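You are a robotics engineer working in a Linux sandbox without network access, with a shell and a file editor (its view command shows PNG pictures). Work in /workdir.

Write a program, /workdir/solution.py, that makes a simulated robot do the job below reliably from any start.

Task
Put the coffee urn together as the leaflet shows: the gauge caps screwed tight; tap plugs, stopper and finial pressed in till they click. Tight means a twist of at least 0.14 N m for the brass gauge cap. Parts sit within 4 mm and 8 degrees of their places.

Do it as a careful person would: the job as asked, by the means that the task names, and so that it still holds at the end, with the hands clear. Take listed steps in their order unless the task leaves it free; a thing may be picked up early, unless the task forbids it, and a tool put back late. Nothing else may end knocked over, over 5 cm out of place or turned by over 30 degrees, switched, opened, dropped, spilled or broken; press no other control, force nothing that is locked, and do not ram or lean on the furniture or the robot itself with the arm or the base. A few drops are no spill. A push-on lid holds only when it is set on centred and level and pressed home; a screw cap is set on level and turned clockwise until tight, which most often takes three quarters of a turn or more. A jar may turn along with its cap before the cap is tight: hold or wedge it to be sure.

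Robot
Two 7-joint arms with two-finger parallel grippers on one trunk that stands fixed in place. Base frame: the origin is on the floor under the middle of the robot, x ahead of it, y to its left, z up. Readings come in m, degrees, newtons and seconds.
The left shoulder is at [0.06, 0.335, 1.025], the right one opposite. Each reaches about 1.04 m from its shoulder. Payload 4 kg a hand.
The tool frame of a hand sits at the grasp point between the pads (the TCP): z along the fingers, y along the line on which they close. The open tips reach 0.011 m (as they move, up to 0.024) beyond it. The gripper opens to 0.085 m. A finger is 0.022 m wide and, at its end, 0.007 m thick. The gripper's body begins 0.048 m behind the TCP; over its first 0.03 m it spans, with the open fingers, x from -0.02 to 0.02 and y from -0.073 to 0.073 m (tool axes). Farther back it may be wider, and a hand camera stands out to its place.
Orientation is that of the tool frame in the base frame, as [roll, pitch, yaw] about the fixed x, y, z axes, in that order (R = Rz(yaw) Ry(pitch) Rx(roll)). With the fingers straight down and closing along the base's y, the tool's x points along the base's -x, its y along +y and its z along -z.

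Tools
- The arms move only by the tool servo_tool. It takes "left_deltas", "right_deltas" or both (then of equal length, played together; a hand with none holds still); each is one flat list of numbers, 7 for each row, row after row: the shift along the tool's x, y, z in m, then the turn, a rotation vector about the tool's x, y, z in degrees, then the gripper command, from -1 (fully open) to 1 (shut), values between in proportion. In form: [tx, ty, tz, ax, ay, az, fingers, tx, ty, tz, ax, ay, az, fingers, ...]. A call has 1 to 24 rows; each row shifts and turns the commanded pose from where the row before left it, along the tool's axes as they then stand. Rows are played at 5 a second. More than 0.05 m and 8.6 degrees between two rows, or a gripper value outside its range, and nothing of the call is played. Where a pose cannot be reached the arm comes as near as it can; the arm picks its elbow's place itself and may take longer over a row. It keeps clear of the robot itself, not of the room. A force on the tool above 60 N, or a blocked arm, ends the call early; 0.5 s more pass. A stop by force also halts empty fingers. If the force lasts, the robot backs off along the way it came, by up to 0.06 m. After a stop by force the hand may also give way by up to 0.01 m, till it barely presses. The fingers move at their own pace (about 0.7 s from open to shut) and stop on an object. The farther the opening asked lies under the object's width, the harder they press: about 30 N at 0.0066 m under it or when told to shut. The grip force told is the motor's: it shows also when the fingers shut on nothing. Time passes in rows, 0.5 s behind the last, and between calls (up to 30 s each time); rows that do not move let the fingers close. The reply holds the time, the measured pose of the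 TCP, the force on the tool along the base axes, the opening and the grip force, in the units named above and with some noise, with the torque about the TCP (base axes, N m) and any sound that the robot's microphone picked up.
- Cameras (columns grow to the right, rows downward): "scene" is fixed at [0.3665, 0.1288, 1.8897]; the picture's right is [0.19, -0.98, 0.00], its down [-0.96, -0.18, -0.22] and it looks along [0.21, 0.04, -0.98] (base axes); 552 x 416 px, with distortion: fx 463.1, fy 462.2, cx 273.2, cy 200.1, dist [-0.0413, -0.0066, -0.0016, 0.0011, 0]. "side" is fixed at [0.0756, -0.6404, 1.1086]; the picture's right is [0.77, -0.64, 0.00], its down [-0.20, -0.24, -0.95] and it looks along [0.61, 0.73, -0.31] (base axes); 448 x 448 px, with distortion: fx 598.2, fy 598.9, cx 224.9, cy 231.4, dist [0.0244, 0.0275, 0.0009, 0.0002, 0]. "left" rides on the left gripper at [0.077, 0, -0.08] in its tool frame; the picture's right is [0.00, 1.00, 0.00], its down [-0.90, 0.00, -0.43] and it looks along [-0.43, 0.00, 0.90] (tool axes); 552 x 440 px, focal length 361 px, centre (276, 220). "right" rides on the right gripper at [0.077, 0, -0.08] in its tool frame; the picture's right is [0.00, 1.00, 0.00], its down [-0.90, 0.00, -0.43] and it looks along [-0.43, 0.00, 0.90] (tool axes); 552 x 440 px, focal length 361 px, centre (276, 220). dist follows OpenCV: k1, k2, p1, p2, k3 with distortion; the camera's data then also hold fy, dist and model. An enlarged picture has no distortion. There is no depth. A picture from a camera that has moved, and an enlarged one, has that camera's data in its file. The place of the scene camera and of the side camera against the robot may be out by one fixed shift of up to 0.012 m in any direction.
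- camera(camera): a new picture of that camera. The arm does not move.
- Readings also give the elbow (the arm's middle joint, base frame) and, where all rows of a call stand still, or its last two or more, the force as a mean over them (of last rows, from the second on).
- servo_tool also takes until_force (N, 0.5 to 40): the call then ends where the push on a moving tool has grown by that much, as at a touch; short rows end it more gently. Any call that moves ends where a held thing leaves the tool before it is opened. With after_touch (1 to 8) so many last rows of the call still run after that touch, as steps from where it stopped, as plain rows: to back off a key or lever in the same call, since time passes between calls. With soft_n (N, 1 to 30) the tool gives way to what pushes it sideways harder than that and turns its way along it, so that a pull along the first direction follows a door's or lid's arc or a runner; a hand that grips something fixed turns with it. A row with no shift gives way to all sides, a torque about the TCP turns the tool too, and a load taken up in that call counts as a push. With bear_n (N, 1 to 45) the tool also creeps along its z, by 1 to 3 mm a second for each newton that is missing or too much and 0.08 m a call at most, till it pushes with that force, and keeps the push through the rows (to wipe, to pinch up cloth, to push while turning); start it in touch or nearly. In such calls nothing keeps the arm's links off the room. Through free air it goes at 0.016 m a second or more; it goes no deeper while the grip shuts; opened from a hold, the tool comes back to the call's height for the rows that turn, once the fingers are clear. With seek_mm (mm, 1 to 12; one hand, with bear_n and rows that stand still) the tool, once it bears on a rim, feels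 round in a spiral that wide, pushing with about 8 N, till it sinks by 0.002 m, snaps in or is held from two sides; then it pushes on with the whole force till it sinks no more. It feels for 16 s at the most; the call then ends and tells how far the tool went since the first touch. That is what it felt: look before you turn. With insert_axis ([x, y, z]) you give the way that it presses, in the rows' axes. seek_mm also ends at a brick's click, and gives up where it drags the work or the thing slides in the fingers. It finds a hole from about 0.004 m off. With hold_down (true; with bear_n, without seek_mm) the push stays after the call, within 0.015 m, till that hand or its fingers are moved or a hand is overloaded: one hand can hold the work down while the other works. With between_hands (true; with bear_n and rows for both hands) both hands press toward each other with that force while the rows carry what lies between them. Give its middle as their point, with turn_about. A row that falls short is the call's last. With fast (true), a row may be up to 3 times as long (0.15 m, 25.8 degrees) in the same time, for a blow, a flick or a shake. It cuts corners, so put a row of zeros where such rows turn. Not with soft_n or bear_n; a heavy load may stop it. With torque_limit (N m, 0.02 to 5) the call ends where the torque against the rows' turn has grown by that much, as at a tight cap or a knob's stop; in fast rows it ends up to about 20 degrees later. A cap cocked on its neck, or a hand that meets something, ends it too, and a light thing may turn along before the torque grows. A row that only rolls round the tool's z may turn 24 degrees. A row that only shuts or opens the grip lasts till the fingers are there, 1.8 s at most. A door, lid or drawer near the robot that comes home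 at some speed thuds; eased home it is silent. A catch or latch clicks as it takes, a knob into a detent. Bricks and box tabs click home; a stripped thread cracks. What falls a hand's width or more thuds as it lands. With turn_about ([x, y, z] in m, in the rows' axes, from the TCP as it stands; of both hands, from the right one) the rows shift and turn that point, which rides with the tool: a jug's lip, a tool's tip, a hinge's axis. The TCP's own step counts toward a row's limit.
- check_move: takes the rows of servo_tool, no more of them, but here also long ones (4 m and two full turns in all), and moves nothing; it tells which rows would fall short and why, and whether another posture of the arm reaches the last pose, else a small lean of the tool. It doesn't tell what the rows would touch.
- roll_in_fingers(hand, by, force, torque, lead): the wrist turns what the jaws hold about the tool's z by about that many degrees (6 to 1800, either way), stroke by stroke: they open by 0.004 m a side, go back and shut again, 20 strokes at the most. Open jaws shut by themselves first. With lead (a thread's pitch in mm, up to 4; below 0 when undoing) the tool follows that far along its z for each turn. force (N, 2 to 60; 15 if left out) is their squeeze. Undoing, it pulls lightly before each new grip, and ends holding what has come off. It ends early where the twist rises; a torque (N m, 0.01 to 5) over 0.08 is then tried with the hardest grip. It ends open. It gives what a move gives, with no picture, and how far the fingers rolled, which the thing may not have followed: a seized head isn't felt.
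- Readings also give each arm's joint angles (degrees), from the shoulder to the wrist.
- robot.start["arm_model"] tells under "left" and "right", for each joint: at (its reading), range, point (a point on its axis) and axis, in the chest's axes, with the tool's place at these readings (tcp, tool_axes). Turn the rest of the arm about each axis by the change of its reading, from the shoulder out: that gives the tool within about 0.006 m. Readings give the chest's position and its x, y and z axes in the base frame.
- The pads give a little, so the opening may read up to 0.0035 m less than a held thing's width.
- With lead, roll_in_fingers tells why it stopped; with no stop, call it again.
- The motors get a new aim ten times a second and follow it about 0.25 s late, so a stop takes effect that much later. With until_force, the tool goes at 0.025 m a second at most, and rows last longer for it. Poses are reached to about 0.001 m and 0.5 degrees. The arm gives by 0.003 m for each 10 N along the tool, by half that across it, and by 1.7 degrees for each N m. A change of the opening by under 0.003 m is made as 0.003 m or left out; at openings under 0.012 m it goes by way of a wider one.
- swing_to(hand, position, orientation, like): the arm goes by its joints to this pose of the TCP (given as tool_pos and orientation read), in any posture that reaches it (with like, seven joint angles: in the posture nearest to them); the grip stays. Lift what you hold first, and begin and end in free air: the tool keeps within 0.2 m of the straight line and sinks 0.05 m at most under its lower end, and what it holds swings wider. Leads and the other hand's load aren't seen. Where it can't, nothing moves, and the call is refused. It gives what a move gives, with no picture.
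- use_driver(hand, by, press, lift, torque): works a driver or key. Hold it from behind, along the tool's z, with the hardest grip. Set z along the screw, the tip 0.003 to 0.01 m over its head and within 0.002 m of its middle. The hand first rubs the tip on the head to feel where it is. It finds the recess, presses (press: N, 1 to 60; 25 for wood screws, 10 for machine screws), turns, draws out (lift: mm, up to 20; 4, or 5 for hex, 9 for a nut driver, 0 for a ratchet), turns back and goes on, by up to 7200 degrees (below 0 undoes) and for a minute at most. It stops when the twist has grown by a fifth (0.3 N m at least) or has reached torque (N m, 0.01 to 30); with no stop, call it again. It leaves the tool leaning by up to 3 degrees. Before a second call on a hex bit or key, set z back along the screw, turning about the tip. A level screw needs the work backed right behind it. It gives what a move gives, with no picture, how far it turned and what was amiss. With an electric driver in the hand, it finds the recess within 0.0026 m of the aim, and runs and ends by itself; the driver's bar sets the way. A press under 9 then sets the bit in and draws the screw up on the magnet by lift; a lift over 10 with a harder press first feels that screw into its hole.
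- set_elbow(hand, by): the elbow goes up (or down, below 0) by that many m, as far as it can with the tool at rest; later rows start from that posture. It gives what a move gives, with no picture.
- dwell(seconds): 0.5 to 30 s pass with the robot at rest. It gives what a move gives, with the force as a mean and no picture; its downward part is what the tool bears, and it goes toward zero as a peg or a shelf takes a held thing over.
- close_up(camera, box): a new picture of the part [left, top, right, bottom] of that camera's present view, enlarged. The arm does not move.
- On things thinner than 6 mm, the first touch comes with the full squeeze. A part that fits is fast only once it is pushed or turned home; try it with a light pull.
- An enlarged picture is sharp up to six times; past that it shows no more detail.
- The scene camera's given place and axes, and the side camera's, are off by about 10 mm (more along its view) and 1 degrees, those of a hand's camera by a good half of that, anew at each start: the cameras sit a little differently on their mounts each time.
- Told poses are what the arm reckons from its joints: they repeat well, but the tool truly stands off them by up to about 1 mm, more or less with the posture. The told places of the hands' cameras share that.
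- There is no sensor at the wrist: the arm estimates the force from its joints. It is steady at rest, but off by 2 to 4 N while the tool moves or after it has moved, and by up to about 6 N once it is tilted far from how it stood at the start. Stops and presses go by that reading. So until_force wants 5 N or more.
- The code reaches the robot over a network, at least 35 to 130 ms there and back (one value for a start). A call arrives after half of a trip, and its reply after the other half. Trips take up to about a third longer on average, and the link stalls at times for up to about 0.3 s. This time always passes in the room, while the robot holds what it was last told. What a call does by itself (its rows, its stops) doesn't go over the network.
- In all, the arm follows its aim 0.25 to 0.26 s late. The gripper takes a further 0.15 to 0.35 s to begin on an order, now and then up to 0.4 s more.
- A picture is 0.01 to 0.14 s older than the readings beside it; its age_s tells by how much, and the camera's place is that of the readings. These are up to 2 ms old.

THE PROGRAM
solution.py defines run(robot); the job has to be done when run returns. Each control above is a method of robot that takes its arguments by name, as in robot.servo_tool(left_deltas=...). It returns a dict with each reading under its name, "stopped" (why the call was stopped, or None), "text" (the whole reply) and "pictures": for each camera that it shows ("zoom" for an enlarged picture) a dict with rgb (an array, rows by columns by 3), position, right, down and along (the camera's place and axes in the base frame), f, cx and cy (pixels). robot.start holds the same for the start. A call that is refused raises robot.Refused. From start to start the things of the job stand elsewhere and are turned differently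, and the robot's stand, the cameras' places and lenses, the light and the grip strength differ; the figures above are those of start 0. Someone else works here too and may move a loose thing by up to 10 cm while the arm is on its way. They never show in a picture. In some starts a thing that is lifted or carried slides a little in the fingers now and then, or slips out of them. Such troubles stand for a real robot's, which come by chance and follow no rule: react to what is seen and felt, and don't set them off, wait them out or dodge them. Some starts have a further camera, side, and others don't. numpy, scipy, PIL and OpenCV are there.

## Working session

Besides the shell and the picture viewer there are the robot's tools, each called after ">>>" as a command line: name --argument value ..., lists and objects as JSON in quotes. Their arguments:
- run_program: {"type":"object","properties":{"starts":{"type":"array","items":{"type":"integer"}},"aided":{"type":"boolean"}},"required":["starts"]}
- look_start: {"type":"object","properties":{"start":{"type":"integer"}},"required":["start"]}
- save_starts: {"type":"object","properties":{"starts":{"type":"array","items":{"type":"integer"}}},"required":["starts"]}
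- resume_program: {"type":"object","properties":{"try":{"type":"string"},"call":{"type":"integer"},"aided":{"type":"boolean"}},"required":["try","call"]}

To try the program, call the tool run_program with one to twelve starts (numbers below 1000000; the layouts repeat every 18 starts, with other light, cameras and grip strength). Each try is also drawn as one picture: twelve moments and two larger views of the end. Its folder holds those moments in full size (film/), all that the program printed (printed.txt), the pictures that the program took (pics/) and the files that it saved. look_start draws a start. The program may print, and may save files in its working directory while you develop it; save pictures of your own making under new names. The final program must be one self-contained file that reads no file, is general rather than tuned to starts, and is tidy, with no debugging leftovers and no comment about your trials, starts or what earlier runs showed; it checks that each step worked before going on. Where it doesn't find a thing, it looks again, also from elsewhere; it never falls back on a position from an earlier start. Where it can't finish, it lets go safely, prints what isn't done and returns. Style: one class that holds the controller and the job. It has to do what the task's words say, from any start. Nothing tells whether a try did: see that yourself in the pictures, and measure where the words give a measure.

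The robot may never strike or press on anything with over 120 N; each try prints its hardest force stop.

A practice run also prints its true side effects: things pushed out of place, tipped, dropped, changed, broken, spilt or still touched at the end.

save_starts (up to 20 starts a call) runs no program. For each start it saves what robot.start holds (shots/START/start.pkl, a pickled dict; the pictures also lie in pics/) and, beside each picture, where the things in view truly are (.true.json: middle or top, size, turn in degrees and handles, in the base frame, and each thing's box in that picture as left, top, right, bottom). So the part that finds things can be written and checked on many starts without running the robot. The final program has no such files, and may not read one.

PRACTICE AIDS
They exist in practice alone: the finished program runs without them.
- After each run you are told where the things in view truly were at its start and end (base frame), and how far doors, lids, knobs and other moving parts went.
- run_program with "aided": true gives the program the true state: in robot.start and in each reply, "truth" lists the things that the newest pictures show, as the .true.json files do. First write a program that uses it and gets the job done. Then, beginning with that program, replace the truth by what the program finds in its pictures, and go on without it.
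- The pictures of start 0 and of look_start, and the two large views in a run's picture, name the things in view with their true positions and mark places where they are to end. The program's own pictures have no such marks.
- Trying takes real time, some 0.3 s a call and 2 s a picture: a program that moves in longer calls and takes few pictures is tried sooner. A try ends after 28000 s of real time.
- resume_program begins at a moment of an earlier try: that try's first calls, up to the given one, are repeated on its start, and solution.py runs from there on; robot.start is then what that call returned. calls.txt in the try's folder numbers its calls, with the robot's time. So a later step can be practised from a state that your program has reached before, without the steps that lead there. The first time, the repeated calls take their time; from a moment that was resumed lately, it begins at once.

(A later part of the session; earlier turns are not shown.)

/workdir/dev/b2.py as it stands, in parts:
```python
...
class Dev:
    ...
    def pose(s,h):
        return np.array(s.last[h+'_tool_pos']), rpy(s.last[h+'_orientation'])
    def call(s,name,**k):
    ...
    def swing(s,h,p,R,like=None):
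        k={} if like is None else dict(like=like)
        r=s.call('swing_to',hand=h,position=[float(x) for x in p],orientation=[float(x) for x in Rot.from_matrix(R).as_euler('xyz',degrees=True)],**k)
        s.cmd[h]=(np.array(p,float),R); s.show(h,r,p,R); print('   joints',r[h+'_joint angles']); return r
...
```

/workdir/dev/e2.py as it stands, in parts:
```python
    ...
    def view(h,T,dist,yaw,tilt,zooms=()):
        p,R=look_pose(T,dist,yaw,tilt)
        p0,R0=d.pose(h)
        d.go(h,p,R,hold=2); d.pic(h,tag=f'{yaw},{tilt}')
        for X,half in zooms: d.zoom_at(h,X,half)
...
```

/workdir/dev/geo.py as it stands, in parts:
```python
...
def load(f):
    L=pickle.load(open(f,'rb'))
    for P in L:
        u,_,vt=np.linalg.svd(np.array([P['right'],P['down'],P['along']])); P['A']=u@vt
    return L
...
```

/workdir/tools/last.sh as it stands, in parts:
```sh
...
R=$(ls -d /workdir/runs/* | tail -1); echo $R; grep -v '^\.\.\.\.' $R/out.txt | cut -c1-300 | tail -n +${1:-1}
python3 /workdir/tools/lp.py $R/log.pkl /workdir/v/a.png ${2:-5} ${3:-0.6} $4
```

```bash
mkdir -p /workdir/src; cd /workdir; cat > src/a_geometry.py <<'EOF'
from types import SimpleNamespace

import cv2
import numpy as np
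from scipy.spatial.transform import Rotation

UP = np.array([0.0, 0.0, 1.0])


# ---------------------------------------------------------------- poses (4 x 4 matrices, mm)

def pose_of(position=(0, 0, 0), rotation=None):
    pose = np.eye(4)
    pose[:3, 3] = position
    if rotation is not None:
        pose[:3, :3] = rotation
    return pose


def turned(degrees):
    """Rotation matrix of a rotation vector given in degrees."""
    return cv2.Rodrigues(np.radians(np.asarray(degrees, float)))[0]


def upright(x=0.0, y=0.0, z=0.0, yaw=0.0):
    return pose_of((x, y, z), turned(UP * yaw))


def nudged(pose, change, pivot=(0, 0, 0)):
    """The pose shifted and turned about a pivot, all six numbers along its own axes."""
    rotation = turned(change[3:])
    return pose @ pose_of(np.add(change[:3], pivot) - rotation @ pivot, rotation)


def shifted(pose, offset):
    return pose_of(offset) @ pose


def inverse(pose):
    return pose_of(-pose[:3, 3] @ pose[:3, :3], pose[:3, :3].T)


def apply(pose, points):
    return np.asarray(points, float) @ pose[:3, :3].T + pose[:3, 3]


def yaw_of(pose):
    return np.degrees(np.arctan2(pose[1, 0], pose[0, 0]))


def lean_of(pose):
    return np.degrees(np.arccos(np.clip(pose[2, 2], -1, 1)))


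def gap_between(a, b):
    """Distance (mm) and angle (degrees) from one pose to another."""
    turn = Rotation.from_matrix(a[:3, :3].T @ b[:3, :3])
    return np.linalg.norm(a[:3, 3] - b[:3, 3]), np.degrees(turn.magnitude())


def hand_axes(heading, tilt):
    """Fingers down and tilted toward the heading, with the camera on the far, upper side."""
    return turned(UP * heading) @ turned((0, -tilt, 0)) @ np.diag([1.0, -1.0, -1.0])


# ---------------------------------------------------------------- shapes

def shape(rings=(), lines=(), sides=(), tubes=(), boxes=(), colour=None, spots=()):
    """A thing in its own frame, with the origin under its middle and z up.

    Seen as edges: rings (z, radius[, x, y]), lines (from, to) and the outlines of round
    sides (z0, radius0, z1, radius1). Solid: tubes (z0, z1, outer, inner[, x, y]) and
    boxes (x0, x1, y0, y1, z0, z1). The spots are points of its surface that show its colour.
    """
    def table(rows, width):
        return np.array([tuple(r) + (0,) * (width - len(r)) for r in rows], float).reshape(-1, width)
    return SimpleNamespace(rings=table(rings, 4), lines=np.array(lines, float).reshape(-1, 2, 3),
                           sides=table(sides, 4), tubes=table(tubes, 6), boxes=table(boxes, 6),
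                           colour=colour, spots=table(spots, 3))


def circle(z, radius, count=12):
    angles = np.arange(count) * 2 * np.pi / count
    return [(radius * np.cos(a), radius * np.sin(a), z) for a in angles]


def frame(x0, x1, y0, y1, z):
    corners = [(x0, y0, z), (x1, y0, z), (x1, y1, z), (x0, y1, z)]
    return [(corners[i - 1], corners[i]) for i in range(4)]


def edge_points(form, eye, spacing):
    """Points along the edges of a shape as seen from the eye, and the edges' directions."""
    points, directions, lines = [], [], list(form.lines)
    for z, radius, x, y in form.rings:
        count = int(np.clip(2 * np.pi * radius / spacing, 16, 120))
        angles = (np.arange(count) + 0.5) * 2 * np.pi / count
        points.append(np.c_[x + radius * np.cos(angles), y + radius * np.sin(angles), np.full(count, z)])
        directions.append(np.c_[-np.sin(angles), np.cos(angles), np.zeros(count)])
    for z0, r0, z1, r1 in form.sides:
        cosine = (r0 + (r1 - r0) * (eye[2] - z0) / (z1 - z0)) / max(np.hypot(*eye[:2]), 1e-6)
        if abs(cosine) < 0.95:
            for a in np.arctan2(eye[1], eye[0]) + np.array([-1, 1]) * np.arccos(cosine):
                lines.append(np.array([(r * np.cos(a), r * np.sin(a), z) for z, r in ((z0, r0), (z1, r1))]))
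    for start, end in lines:
        length = np.linalg.norm(end - start)
        along = (end - start) / length
        sight = (eye - start) / np.linalg.norm(eye - start)
        count = int(np.clip(length * np.linalg.norm(np.cross(along, sight)) / spacing + 0.5, 0, 50))
        points.append(start + np.outer((np.arange(count) + 0.5) / max(count, 1), end - start))
        directions.append(np.tile(along, (count, 1)))
    return np.vstack(points), np.vstack(directions)


def hidden(form, points, eye, margin):
    """Which points the shape's solids, grown by the margin, hide from the eye."""
    rays = eye - points
    rays = np.where(np.abs(rays) < 1e-9, 1e-9, rays)
    result = np.zeros(len(points), bool)
    for z0, z1, outer, inner, x, y in form.tubes:
        ends = (np.array([[z0 - margin], [z1 + margin]]) - points[:, 2]) / rays[:, 2]
        first, last = np.maximum(ends.min(0), 0), np.minimum(ends.max(0), 1)
        flat, way = points[:, :2] - (x, y), rays[:, :2]
        nearest = np.clip(-(flat * way).sum(1) / (way * way).sum(1), first, last)
        radii = np.linalg.norm(flat + np.array([first, nearest, last])[..., None] * way, axis=2)
        result |= (first < last) & (radii[1] < outer + margin) & (radii.max(0) > (inner - margin) * (inner > 0))
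    for box in form.boxes:
        ends = (np.array([box[0::2] - margin, box[1::2] + margin])[:, None] - points) / rays
        result |= np.maximum(ends.min(0).max(1), 0) < np.minimum(ends.max(0).min(1), 1)
    return result
EOF
cat > src/c_vision.py <<'EOF'


# ---------------------------------------------------------------- finding shapes in pictures

def pixels(view, pose, points):
    seen = apply(inverse(view.told @ view.mount) @ pose, points)
    return view.centre + view.f * seen[..., :2] / np.maximum(seen[..., 2:], 1.0)


def pixel_size(view, pose):
    """Millimetres for a pixel at the place of the pose."""
    return max(apply(inverse(view.told @ view.mount), pose[:3, 3])[2], 60.0) / view.f


def sample(image, places):
    """The image at places (..., ..., 2); zero outside it."""
    return cv2.remap(image, (places - 0.5).astype(np.float32), None, cv2.INTER_LINEAR)


def in_sight(view, form, pose, points, others):
    """Which points of the shape show in the picture; others are (shape, pose) that may hide them."""
    eye = (view.told @ view.mount)[:3, 3]
    places = pixels(view, pose, points)
    seen = ((places > 4) & (places < np.array(view.tone.shape[1::-1]) - 4)).all(1)
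    seen &= ~hidden(form, points, apply(inverse(pose), eye), -0.4)
    for other, at in [(view.gripper, view.tool), *others]:
        seen &= ~hidden(other, apply(inverse(at) @ pose, points), apply(inverse(at), eye), -0.4)
    return seen


def outline(view, form, pose, spacing, others=()):
    """The edge points of the shape that show in the picture, and their normals there."""
    eye = apply(inverse(pose), (view.told @ view.mount)[:3, 3])
    points, directions = edge_points(form, eye, spacing)
    seen = in_sight(view, form, pose, points, others)
    points, directions = points[seen], directions[seen]
    along = pixels(view, pose, points + 0.1 * directions) - pixels(view, pose, points)
    along /= np.linalg.norm(along, axis=1, keepdims=True) + 1e-12
    return points, along[:, ::-1] * (1, -1)


def edge_field(view, step):
    """Edge direction (as a doubled angle) times a saturating strength, for a search in steps of so many pixels."""
    step = round(max(step, 0.7) * 2) / 2
    if step not in view.fields:
        sigma = max(0.7, step / 3)
        tone = cv2.GaussianBlur(view.tone, (0, 0), sigma)
        gx, gy = (cv2.Sobel(tone, cv2.CV_32F, dx, 1 - dx, scale=(sigma + 0.5) / 8) for dx in (1, 0))
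        xx, yy, xy = ((a * b).sum(2) for a, b in ((gx, gx), (gy, gy), (gx, gy)))
        field = np.dstack([xx - yy, 2 * xy]) / (xx + yy + EDGE_CONTRAST ** 2)[..., None]
        view.fields[step] = cv2.GaussianBlur(field, (0, 0), step / 2.5)
    return view.fields[step]


def match(view, form, pose, shifts, step, others=()):
    """How well the picture's edges agree with the shape at the pose, for each shift along its axes."""
    scale = pixel_size(view, pose)
    points, normals = outline(view, form, pose, max(2 * step, 4 * scale), others)
    if len(points) < 12:
        return np.zeros(len(shifts))
    doubled = np.c_[normals[:, 0] ** 2 - normals[:, 1] ** 2, 2 * normals[:, 0] * normals[:, 1]]
    found = sample(edge_field(view, step / scale), pixels(view, pose, points + shifts[:, None]))
    return np.einsum('snk,nk->s', found, doubled) / len(points)


def grid(reach, step):
    """Shifts up to the reach along each of three axes."""
    axes = [np.arange(-(r // step), r // step + 1) * step for r in reach]
    return np.stack(np.meshgrid(*axes), -1).reshape(-1, 3).astype(float)


def home_in(view, form, pose, reach, step, turn=0.0, others=()):
    """The best pose within reach (mm along the shape's axes) and turn (degrees), in ever finer steps."""
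    reach = np.array(reach, float)
    while True:
        shifts = grid(reach, step)
        count = int(turn / (0.7 * step) + 0.5)
        trials = [pose @ upright(yaw=turn * k / max(count, 1)) for k in range(-count, count + 1)]
        scores = np.array([match(view, form, trial, shifts, step, others) for trial in trials])
        best, shift = np.unravel_index(scores.argmax(), scores.shape)
        pose = trials[best] @ pose_of(shifts[shift])
        if step < 1.2 * pixel_size(view, pose):
            return pose, scores.max()
        reach, turn, step = np.minimum(reach, 1.01 * step), min(turn, 0.7 * step), step / 2


def nearest_edges(view, form, pose, reach, others=()):
    """For each edge point of the shape, the clearest edge of the picture within reach (mm) across it."""
    scale = pixel_size(view, pose)
    points, normals = outline(view, form, pose, 4 * scale, others)
    if len(points) == 0:
        return SimpleNamespace(points=points, normals=normals, places=normals, scale=scale, count=1)
    places = pixels(view, pose, points)
    width = max(1.5, reach / scale)
    offsets = np.arange(-width - 1, width + 1.01, 0.5)
    across = places[:, None] + offsets[:, None] * normals[:, None]
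    along = (normals[:, ::-1] * (1, -1))[:, None]
    profile = sum(sample(view.smooth, across + k * along) for k in (-1.5, 0, 1.5)) / 3
    slope, offsets = np.linalg.norm(profile[:, 2:] - profile[:, :-2], axis=2), offsets[1:-1]
    before, here, after = slope[:, :-2], slope[:, 1:-1], slope[:, 2:]
    merit = np.where((here >= before) & (here > after), here, 0) * np.exp(-(offsets[1:-1] / width) ** 2)
    best = np.arange(len(points)), merit.argmax(1)
    bend = before[best] - 2 * here[best] + after[best] - 1e-9
    offset = offsets[1:-1][best[1]] + np.clip(0.25 * (before[best] - after[best]) / bend, -0.25, 0.25)
    clear = merit.max(1) > 0.6 * EDGE_CONTRAST
    return SimpleNamespace(points=points[clear], normals=normals[clear], scale=scale, count=len(points),
                           places=(places + offset[:, None] * normals)[clear])


def misfit(view, pose, edges):
    """Millimetres by which each edge point lies beside its edge in the picture."""
    return ((pixels(view, pose, edges.points) - edges.places) * edges.normals).sum(1) * edges.scale


def robust_step(residuals, values, spreads, tolerance):
    """One outlier-proof least-squares step; each value is drawn toward zero by its spread."""
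    start = residuals(values)
    free = np.flatnonzero(spreads)
    slopes = np.array([residuals(values + 0.01 * np.eye(len(values))[k]) - start for k in free]).T / 0.01
    prior = 1 / np.asarray(spreads, float)[free] ** 2
    change = np.zeros(len(free))
    for _ in range(8):
        weights = 1 / (1 + ((start + slopes @ change) / tolerance) ** 2) ** 2 / EDGE_NOISE ** 2
        change = -np.linalg.solve((slopes.T * weights) @ slopes + np.diag(prior),
                                  slopes.T @ (weights * start) + prior * values[free])
    values = values.copy()
    values[free] += change
    return values


def refine(view, form, pose, spreads, others=(), pivot=(0, 0, 0), reaches=(1.0, 0.7, 0.5)):
    """The pose fitted to the picture's edges, and the share of the shape's edges that bear it out."""
    change = np.zeros(6)
    for reach in reaches:
        edges = nearest_edges(view, form, nudged(pose, change, pivot), reach, others)
        if len(edges.points) < 8:
            return pose, 0.0
        tolerance = max(reach, 1.5 * edges.scale) / 2
        change = robust_step(lambda c: misfit(view, nudged(pose, c, pivot), edges), change, spreads, tolerance)
    pose = nudged(pose, change, pivot)
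    return pose, (np.abs(misfit(view, pose, edges)) < max(0.3, 0.8 * edges.scale)).sum() / edges.count
EOF
cat > src/b_models.py <<'EOF'


EDGE_CONTRAST = 0.035
EDGE_NOISE = 0.5


def tip_of(width):
    """How far the finger tips reach beyond the TCP at this opening."""
    return 24.3 - 57.15 + np.sqrt(57.15 ** 2 - (width / 2 - 6.2) ** 2)


def gripper_shape(width):
    """The hand in the tool frame: two fingers with their links, the body, the camera and the wrist."""
    tip, half = tip_of(width), width / 2
    finger = [(-11, 11, half, half + 7, tip - 37.5, tip), (-11, 11, half, half + 13, tip - 37.5, tip - 4),
              (-14, 14, half + 3, half + 20, tip - 42, tip - 28), (-14, 14, half + 3, half + 31, tip - 58, tip - 38),
              (-19, 19, 0, 62 + 0.13 * width, -100, -62), (-19, 19, half + 3, 48 + 0.25 * width, -66, tip - 56)]
    mirrored = [(x0, x1, -y1, -y0, z0, z1) for x0, x1, y0, y1, z0, z1 in finger]
    body = [(-20, 20, -38, 38, -100, -48), (-55, 38, -38, 38, -145, -83), (38, 99, -24, 24, -125, -83),
            (-46, 80, -46, 46, -180, -140), (-48, 48, -48, 48, -350, -180)]
    fingers = shape(boxes=finger + mirrored)
    return fingers, shape(boxes=finger + mirrored + body)


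GAUGES = [(-94, 40), (-94, -40)]
TAPS = [(-150, 40), (-150, -40)]
FILLER = (0, -99)

URN = shape(
    rings=[(198, 76.4), (198, 73.2), (196.5, 71.55), (190, 57.8), (187.7, 55.7)]
    + [(*ring, *at) for at in GAUGES for ring in ((195, 9.6), (195, 7.9), (193.6, 6.6), (116, 10.6), (116, 8.65))]
    + [(*ring, *at) for at in TAPS for ring in ((108, 12.2), (108, 7.65), (106.6, 6.56))]
    + [(*ring, *FILLER) for ring in ((186, 15), (186, 12.27), (184.6, 11.15))],
    lines=[((-190, -70, z), (-190, 70, z)) for z in (0,)]
    + [((-188, y, z), (-110, y, z)) for y in (-76.6, 76.6) for z in (0, 12)],
    tubes=[(0, 190, 75, 58), (190, 198, 76.4, 73.2), (151, 186, 15, 12.3, *FILLER)]
    + [(*tube, *at) for at in GAUGES for tube in ((183, 195, 9.6, 7.9), (167, 183, 11.6, 0), (92, 116, 10.6, 8.7))]
    + [(*tube, *at) for at in TAPS for tube in ((80, 108, 12.2, 7.7), (67, 80, 5, 0))],
    boxes=[(-190, -60, -76.6, 76.6, 0, 4), (-190, -109, 71.5, 76.6, 0, 12), (-190, -109, -76.6, -71.5, 0, 12),
           (-113, -109, -76.6, 76.6, 0, 12), (-140, -60, 34, 46, 88, 100), (-140, -60, -46, -34, 88, 100)])
EOF
cat > dev/off.py <<'EOF'
import pickle,glob,time,sys
exec(open('/workdir/src/a_geometry.py').read()); exec(open('/workdir/src/b_models.py').read()); exec(open('/workdir/src/c_vision.py').read())
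np.set_printoptions(precision=2,suppress=True,linewidth=200)
def mkview(P,mount=None):
    h=P['cam']; u,_,vt=np.linalg.svd(np.array([P['right'],P['down'],P['along']]).T); rd=P['read']
    tone=np.sqrt(P['rgb'].astype(np.float32)/255+0.01)
    tool=pose_of(np.array(rd[h+'_tool_pos'])*1000,Rotation.from_euler('xyz',rd[h+'_orientation'],degrees=True).as_matrix())
    return SimpleNamespace(rgb=P['rgb'],tone=tone,smooth=cv2.GaussianBlur(tone,(0,0),0.7),fields={},f=P['f'],centre=np.array([P['cx'],P['cy']]),told=pose_of(np.array(P['position'])*1000,u@vt),
        mount=np.eye(4) if mount is None else mount,tool=tool,gripper=gripper_shape(rd[h+'_width']*1000)[0],tag=P['tag'],hand=h,truth=P['truth'],width=rd[h+'_width']*1000)
def survey(i): return pickle.load(open(f'/workdir/runs/{"016" if i==0 else "017"}_start{i}/log.pkl','rb'))
def draw(v,items,sc=1.0,others=(),crop=None,sp=5):
    im=cv2.resize(v.rgb,None,fx=sc,fy=sc,interpolation=cv2.INTER_CUBIC)
    for form,pose in items:
        X,n=outline(v,form,pose,sp*pixel_size(v,pose)/sc,others)
        for u in pixels(v,pose,X)*sc-.5: cv2.circle(im,(int(u[0]*16),int(u[1]*16)),10,(255,0,255),-1,cv2.LINE_AA,4)
    if crop is not None:
        c=(pixels(v,np.eye(4),np.array(crop[0],float))*sc).astype(int); r=crop[1]; im=cv2.copyMakeBorder(im,2*r,2*r,2*r,2*r,0); c=np.clip(c,-r,np.array(im.shape[1::-1])-3*r-1); im=im[c[1]+r:c[1]+3*r,c[0]+r:c[0]+3*r]
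    return im
def tile(ims,cols,out='/workdir/v/a.png'):
    h=max(i.shape[0] for i in ims);w=max(i.shape[1] for i in ims)
    M=np.zeros((h*((len(ims)+cols-1)//cols),w*cols,3),np.uint8)
    for k,i in enumerate(ims): M[k//cols*h:k//cols*h+i.shape[0],k%cols*w:k%cols*w+i.shape[1]]=i
    cv2.imwrite(out,M[...,::-1])
def label(im,s):
    im=np.ascontiguousarray(im); cv2.putText(im,s,(2,12),0,0.4,(255,255,0),1); return im
EOF
cat > dev/u1.py <<'EOF'
exec(open('/workdir/dev/off.py').read())
ims=[]
for i in range(13):
    L=survey(i)
    for h in('left','right'):
        V=[mkview(P) for P in L if P['cam']==h and P['tag'] in '123456']
        out=[]
        for v in V:
            t=time.time()
            p,s=home_in(v,URN,upright(717,110,720),(21,21,15),3,turn=3)
            p2,q=refine(v,URN,p,[3,3,3,1,1,1],pivot=(-50,0,170))
            out.append(f"{p2[:3,3]-[717,110,720]} {s:.2f} {q:.2f}")
            if i==0: ims.append(draw(v,[(URN,p2)],0.75))
        print(i,h,' | '.join(out),round(time.time()-t,1))
tile(ims,4)
EOF
python3 dev/u1.py
```

```text
0 left [ -7.02 -12.14   2.99] 0.63 0.79 | [-11.07   2.36   2.23] 0.66 0.83 | [-11.5   -6.53  -0.24] 0.73 0.81 | [ -3.49 -12.96   0.55] 0.73 0.83 | [  1.66 -12.41   2.53] 0.60 0.57 | [-8.08 -9.19  4.12] 0.68 0.86 0.4
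0 right [-1.56  1.39  0.51] 0.65 0.80 | [-1.9  -0.76 -0.62] 0.69 0.86 | [-1.92 -0.   -0.9 ] 0.73 0.81 | [-1.    0.74 -0.7 ] 0.72 0.83 | [-2.25  1.43 -4.26] 0.58 0.52 | [-4.02  0.14 -4.23] 0.58 0.54 0.4
1 left [-9.14 -0.28 -4.03] 0.63 0.65 | [-1.12  7.42  0.41] 0.68 0.85 | [-5.97  3.62 -3.26] 0.73 0.83 | [-6.85 -2.78 -2.7 ] 0.72 0.83 | [-4.8  -5.17  2.9 ] 0.69 0.88 | [-9.36  1.79 -1.76] 0.59 0.54 0.4
1 right [ 1.98 -3.05  4.9 ] 0.62 0.83 | [1.49 0.59 4.91] 0.68 0.87 | [ 0.62 -2.58  4.59] 0.71 0.87 | [-1.03 -3.21  4.59] 0.76 0.89 | [ 0.77 -3.72  4.82] 0.67 0.87 | [ 3.02 -0.35  4.77] 0.71 0.91 0.4
2 left [ -7.92 -11.17  -2.81] 0.60 0.58 | [-11.12   5.86   1.6 ] 0.66 0.84 | [-11.2   -5.54  -1.06] 0.69 0.85 | [ -1.14 -13.1   -0.07] 0.70 0.87 | [  2.06 -10.82  -1.15] 0.60 0.53 | [-10.37  -8.06  -0.76] 0.55 0.52 0.4
2 right [-2.24  4.38 -6.31] 0.69 0.81 | [-3.73 -1.04 -7.22] 0.67 0.79 | [-2.24  3.98 -7.17] 0.72 0.81 | [ 1.58  4.7  -6.75] 0.72 0.85 | [ -2.19   4.67 -11.55] 0.57 0.50 | [-4.48  1.68 -6.2 ] 0.67 0.84 0.4
3 left [ 0.81 -2.69 -3.66] 0.62 0.61 | [-2.1  -2.81  1.13] 0.67 0.85 | [-0.54 -3.76  1.63] 0.73 0.85 | [ 2.58 -2.66  1.74] 0.75 0.83 | [ 0.43  0.79 -2.98] 0.59 0.50 | [-1.12 -4.82 -3.19] 0.59 0.54 0.4
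3 right [-3.47 -9.1  -0.86] 0.62 0.85 | [ 6.49 -5.06  0.08] 0.67 0.86 | [ 1.71 -8.12 -1.83] 0.72 0.89 | [-5.68 -6.74 -2.31] 0.71 0.88 | [-8.56 -4.62 -4.48] 0.53 0.54 | [ 1.25 -7.84  0.51] 0.69 0.88 0.4
4 left [  2.24   0.64 -12.52] 0.65 0.64 | [  2.65  -1.   -12.83] 0.67 0.74 | [  7.72  -4.06 -10.38] 0.70 0.71 | [  7.35   3.14 -11.19] 0.73 0.73 | [ -1.79  -0.73 -13.08] 0.68 0.77 | [  0.42   2.19 -12.98] 0.67 0.80 0.4
4 right [  6.18  -5.16 -14.41] 0.58 0.69 | [  5.57   4.35 -13.94] 0.63 0.79 | [  9.56   3.1  -11.46] 0.73 0.74 | [  7.81  -5.82 -12.25] 0.75 0.82 | [  0.94  -6.38 -14.46] 0.69 0.83 | [  5.54  -3.66 -14.47] 0.67 0.85 0.4
5 left [ 0.15 -0.57  7.89] 0.69 0.79 | [ 1.21 -0.01  8.02] 0.70 0.82 | [-3.09  1.72  6.73] 0.73 0.77 | [-2.82 -1.65  6.68] 0.75 0.81 | [1.49 0.27 8.05] 0.74 0.87 | [ 1.54 -0.49  8.12] 0.69 0.83 0.4
5 right [-4.45  1.22 -3.95] 0.65 0.73 | [-2.07 -6.07 -3.05] 0.62 0.78 | [-3.94 -0.44 -4.01] 0.67 0.75 | [-1.89  2.34 -5.42] 0.69 0.75 | [-1.16  3.65 -3.68] 0.67 0.83 | [-4.8  -2.17 -3.5 ] 0.68 0.84 0.4
6 left [0.3  1.58 7.4 ] 0.69 0.87 | [0.48 1.73 7.15] 0.68 0.90 | [-3.35  3.65  5.  ] 0.70 0.82 | [-3.76  1.33  5.71] 0.69 0.87 | [-1.03  2.17  7.1 ] 0.71 0.91 | [-0.94  1.89  7.67] 0.70 0.91 0.4
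6 right [ 1.7  -2.53  9.06] 0.65 0.82 | [ 3.37 -0.97  8.34] 0.71 0.86 | [ 0.25 -5.14  8.03] 0.73 0.83 | [-2.66 -3.18  8.13] 0.76 0.82 | [ 1.39 -3.49  8.58] 0.72 0.90 | [ 1.67 -1.9   4.44] 0.60 0.53 0.4
7 left [ 1.88  8.59 -7.88] 0.64 0.60 | [ 9.12 -4.34 -2.05] 0.68 0.84 | [8.39 3.34 0.15] 0.71 0.78 | [ 1.42 10.02 -0.67] 0.76 0.82 | [-7.52  8.5  -7.64] 0.62 0.53 | [ 6.24  7.12 -2.78] 0.70 0.87 0.4
7 right [2.92 2.5  3.25] 0.65 0.73 | [-2.91  2.99  4.16] 0.67 0.79 | [-0.77  2.    5.14] 0.71 0.75 | [2.23 1.03 3.86] 0.74 0.77 | [ 4.77 -0.14  2.48] 0.70 0.81 | [-0.56  3.98 -1.64] 0.57 0.49 0.4
8 left [ 0.24 -5.54 -9.85] 0.66 0.82 | [ -4.95  -2.05 -10.13] 0.69 0.85 | [ 1.81 -7.02 -8.55] 0.74 0.84 | [ 5.19 -2.49 -9.1 ] 0.74 0.85 | [ 1.78 -5.95 -9.18] 0.67 0.85 | [ -6.84  -2.88 -17.17] 0.59 0.53 0.4
8 right [ 7.08 -6.27  3.17] 0.62 0.73 | [7.21 5.2  3.67] 0.65 0.84 | [ 8.09 -2.86  4.61] 0.67 0.78 | [ 3.13 -7.95  3.71] 0.74 0.85 | [ 2.88 -8.58  2.58] 0.71 0.85 | [ 6.99 -0.66 -1.53] 0.60 0.52 0.4
9 left [  4.74  -1.14 -10.01] 0.64 0.49 | [ -5.68  -5.14 -13.37] 0.59 0.48 | [ 5.17 -8.01 -1.62] 0.71 0.74 | [ 9.36 -0.39 -1.94] 0.71 0.75 | [ 3.38  0.68 -9.64] 0.62 0.53 | [  1.09  -4.99 -12.99] 0.57 0.45 0.4
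9 right [-3.79  3.53 -7.82] 0.63 0.74 | [-5.08 -2.67 -7.85] 0.66 0.78 | [-4.05  3.15 -7.89] 0.68 0.75 | [ 0.97  4.14 -8.06] 0.70 0.80 | [-0.6   4.95 -8.02] 0.67 0.80 | [-5.69  0.47 -7.94] 0.67 0.84 0.4
10 left [-1.5   2.56 -2.39] 0.67 0.81 | [ 3.01  3.21 -2.38] 0.70 0.83 | [ 0.87  2.78 -3.78] 0.72 0.78 | [-1.14  1.58 -3.51] 0.74 0.82 | [-3.46 -0.98 -1.65] 0.73 0.88 | [-1.42  3.82 -1.47] 0.69 0.88 0.4
10 right [-7.07  1.33 -4.7 ] 0.66 0.62 | [-2.51 -5.61 -4.02] 0.65 0.72 | [-5.95 -0.82 -6.26] 0.73 0.62 | [-4.74  3.21 -6.57] 0.74 0.65 | [-5.21  4.6  -3.76] 0.66 0.77 | [-8.6  -2.66 -7.49] 0.61 0.48 0.4
11 left [ 5.6  -0.1  -4.76] 0.63 0.53 | [-0.85 -8.68  1.92] 0.65 0.86 | [ 2.94 -5.39  4.82] 0.65 0.82 | [5.68 0.38 5.02] 0.64 0.82 | [6.19 4.8  1.24] 0.67 0.89 | [ 2.06 -4.37 -5.9 ] 0.56 0.48 0.4
11 right [ 2.98  0.24 -9.67] 0.63 0.54 | [ 0.65  5.25 -2.67] 0.62 0.84 | [ 3.48  3.15 -4.1 ] 0.62 0.48 | [ 6.38 -1.73 -1.13] 0.65 0.84 | [ 5.44 -2.13 -2.38] 0.60 0.84 | [ -1.    -0.94 -10.41] 0.57 0.49 0.4
12 left [-8.19  0.39  4.07] 0.64 0.77 | [-2.1   6.91  4.84] 0.68 0.81 | [-8.47  2.06  1.6 ] 0.73 0.83 | [-7.48 -5.62  1.42] 0.71 0.84 | [-2.78 -4.66  5.6 ] 0.69 0.83 | [-6.9  -0.21  1.71] 0.57 0.51 0.4
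12 right [-1.72 -0.53  2.66] 0.61 0.59 | [ 1.46 -4.86  4.24] 0.70 0.85 | [-2.73 -4.92  2.99] 0.72 0.84 | [-3.63 -0.88  3.8 ] 0.74 0.87 | [-0.72 -0.72  5.54] 0.65 0.85 | [-2.17 -4.19  1.29] 0.60 0.55 0.4
```

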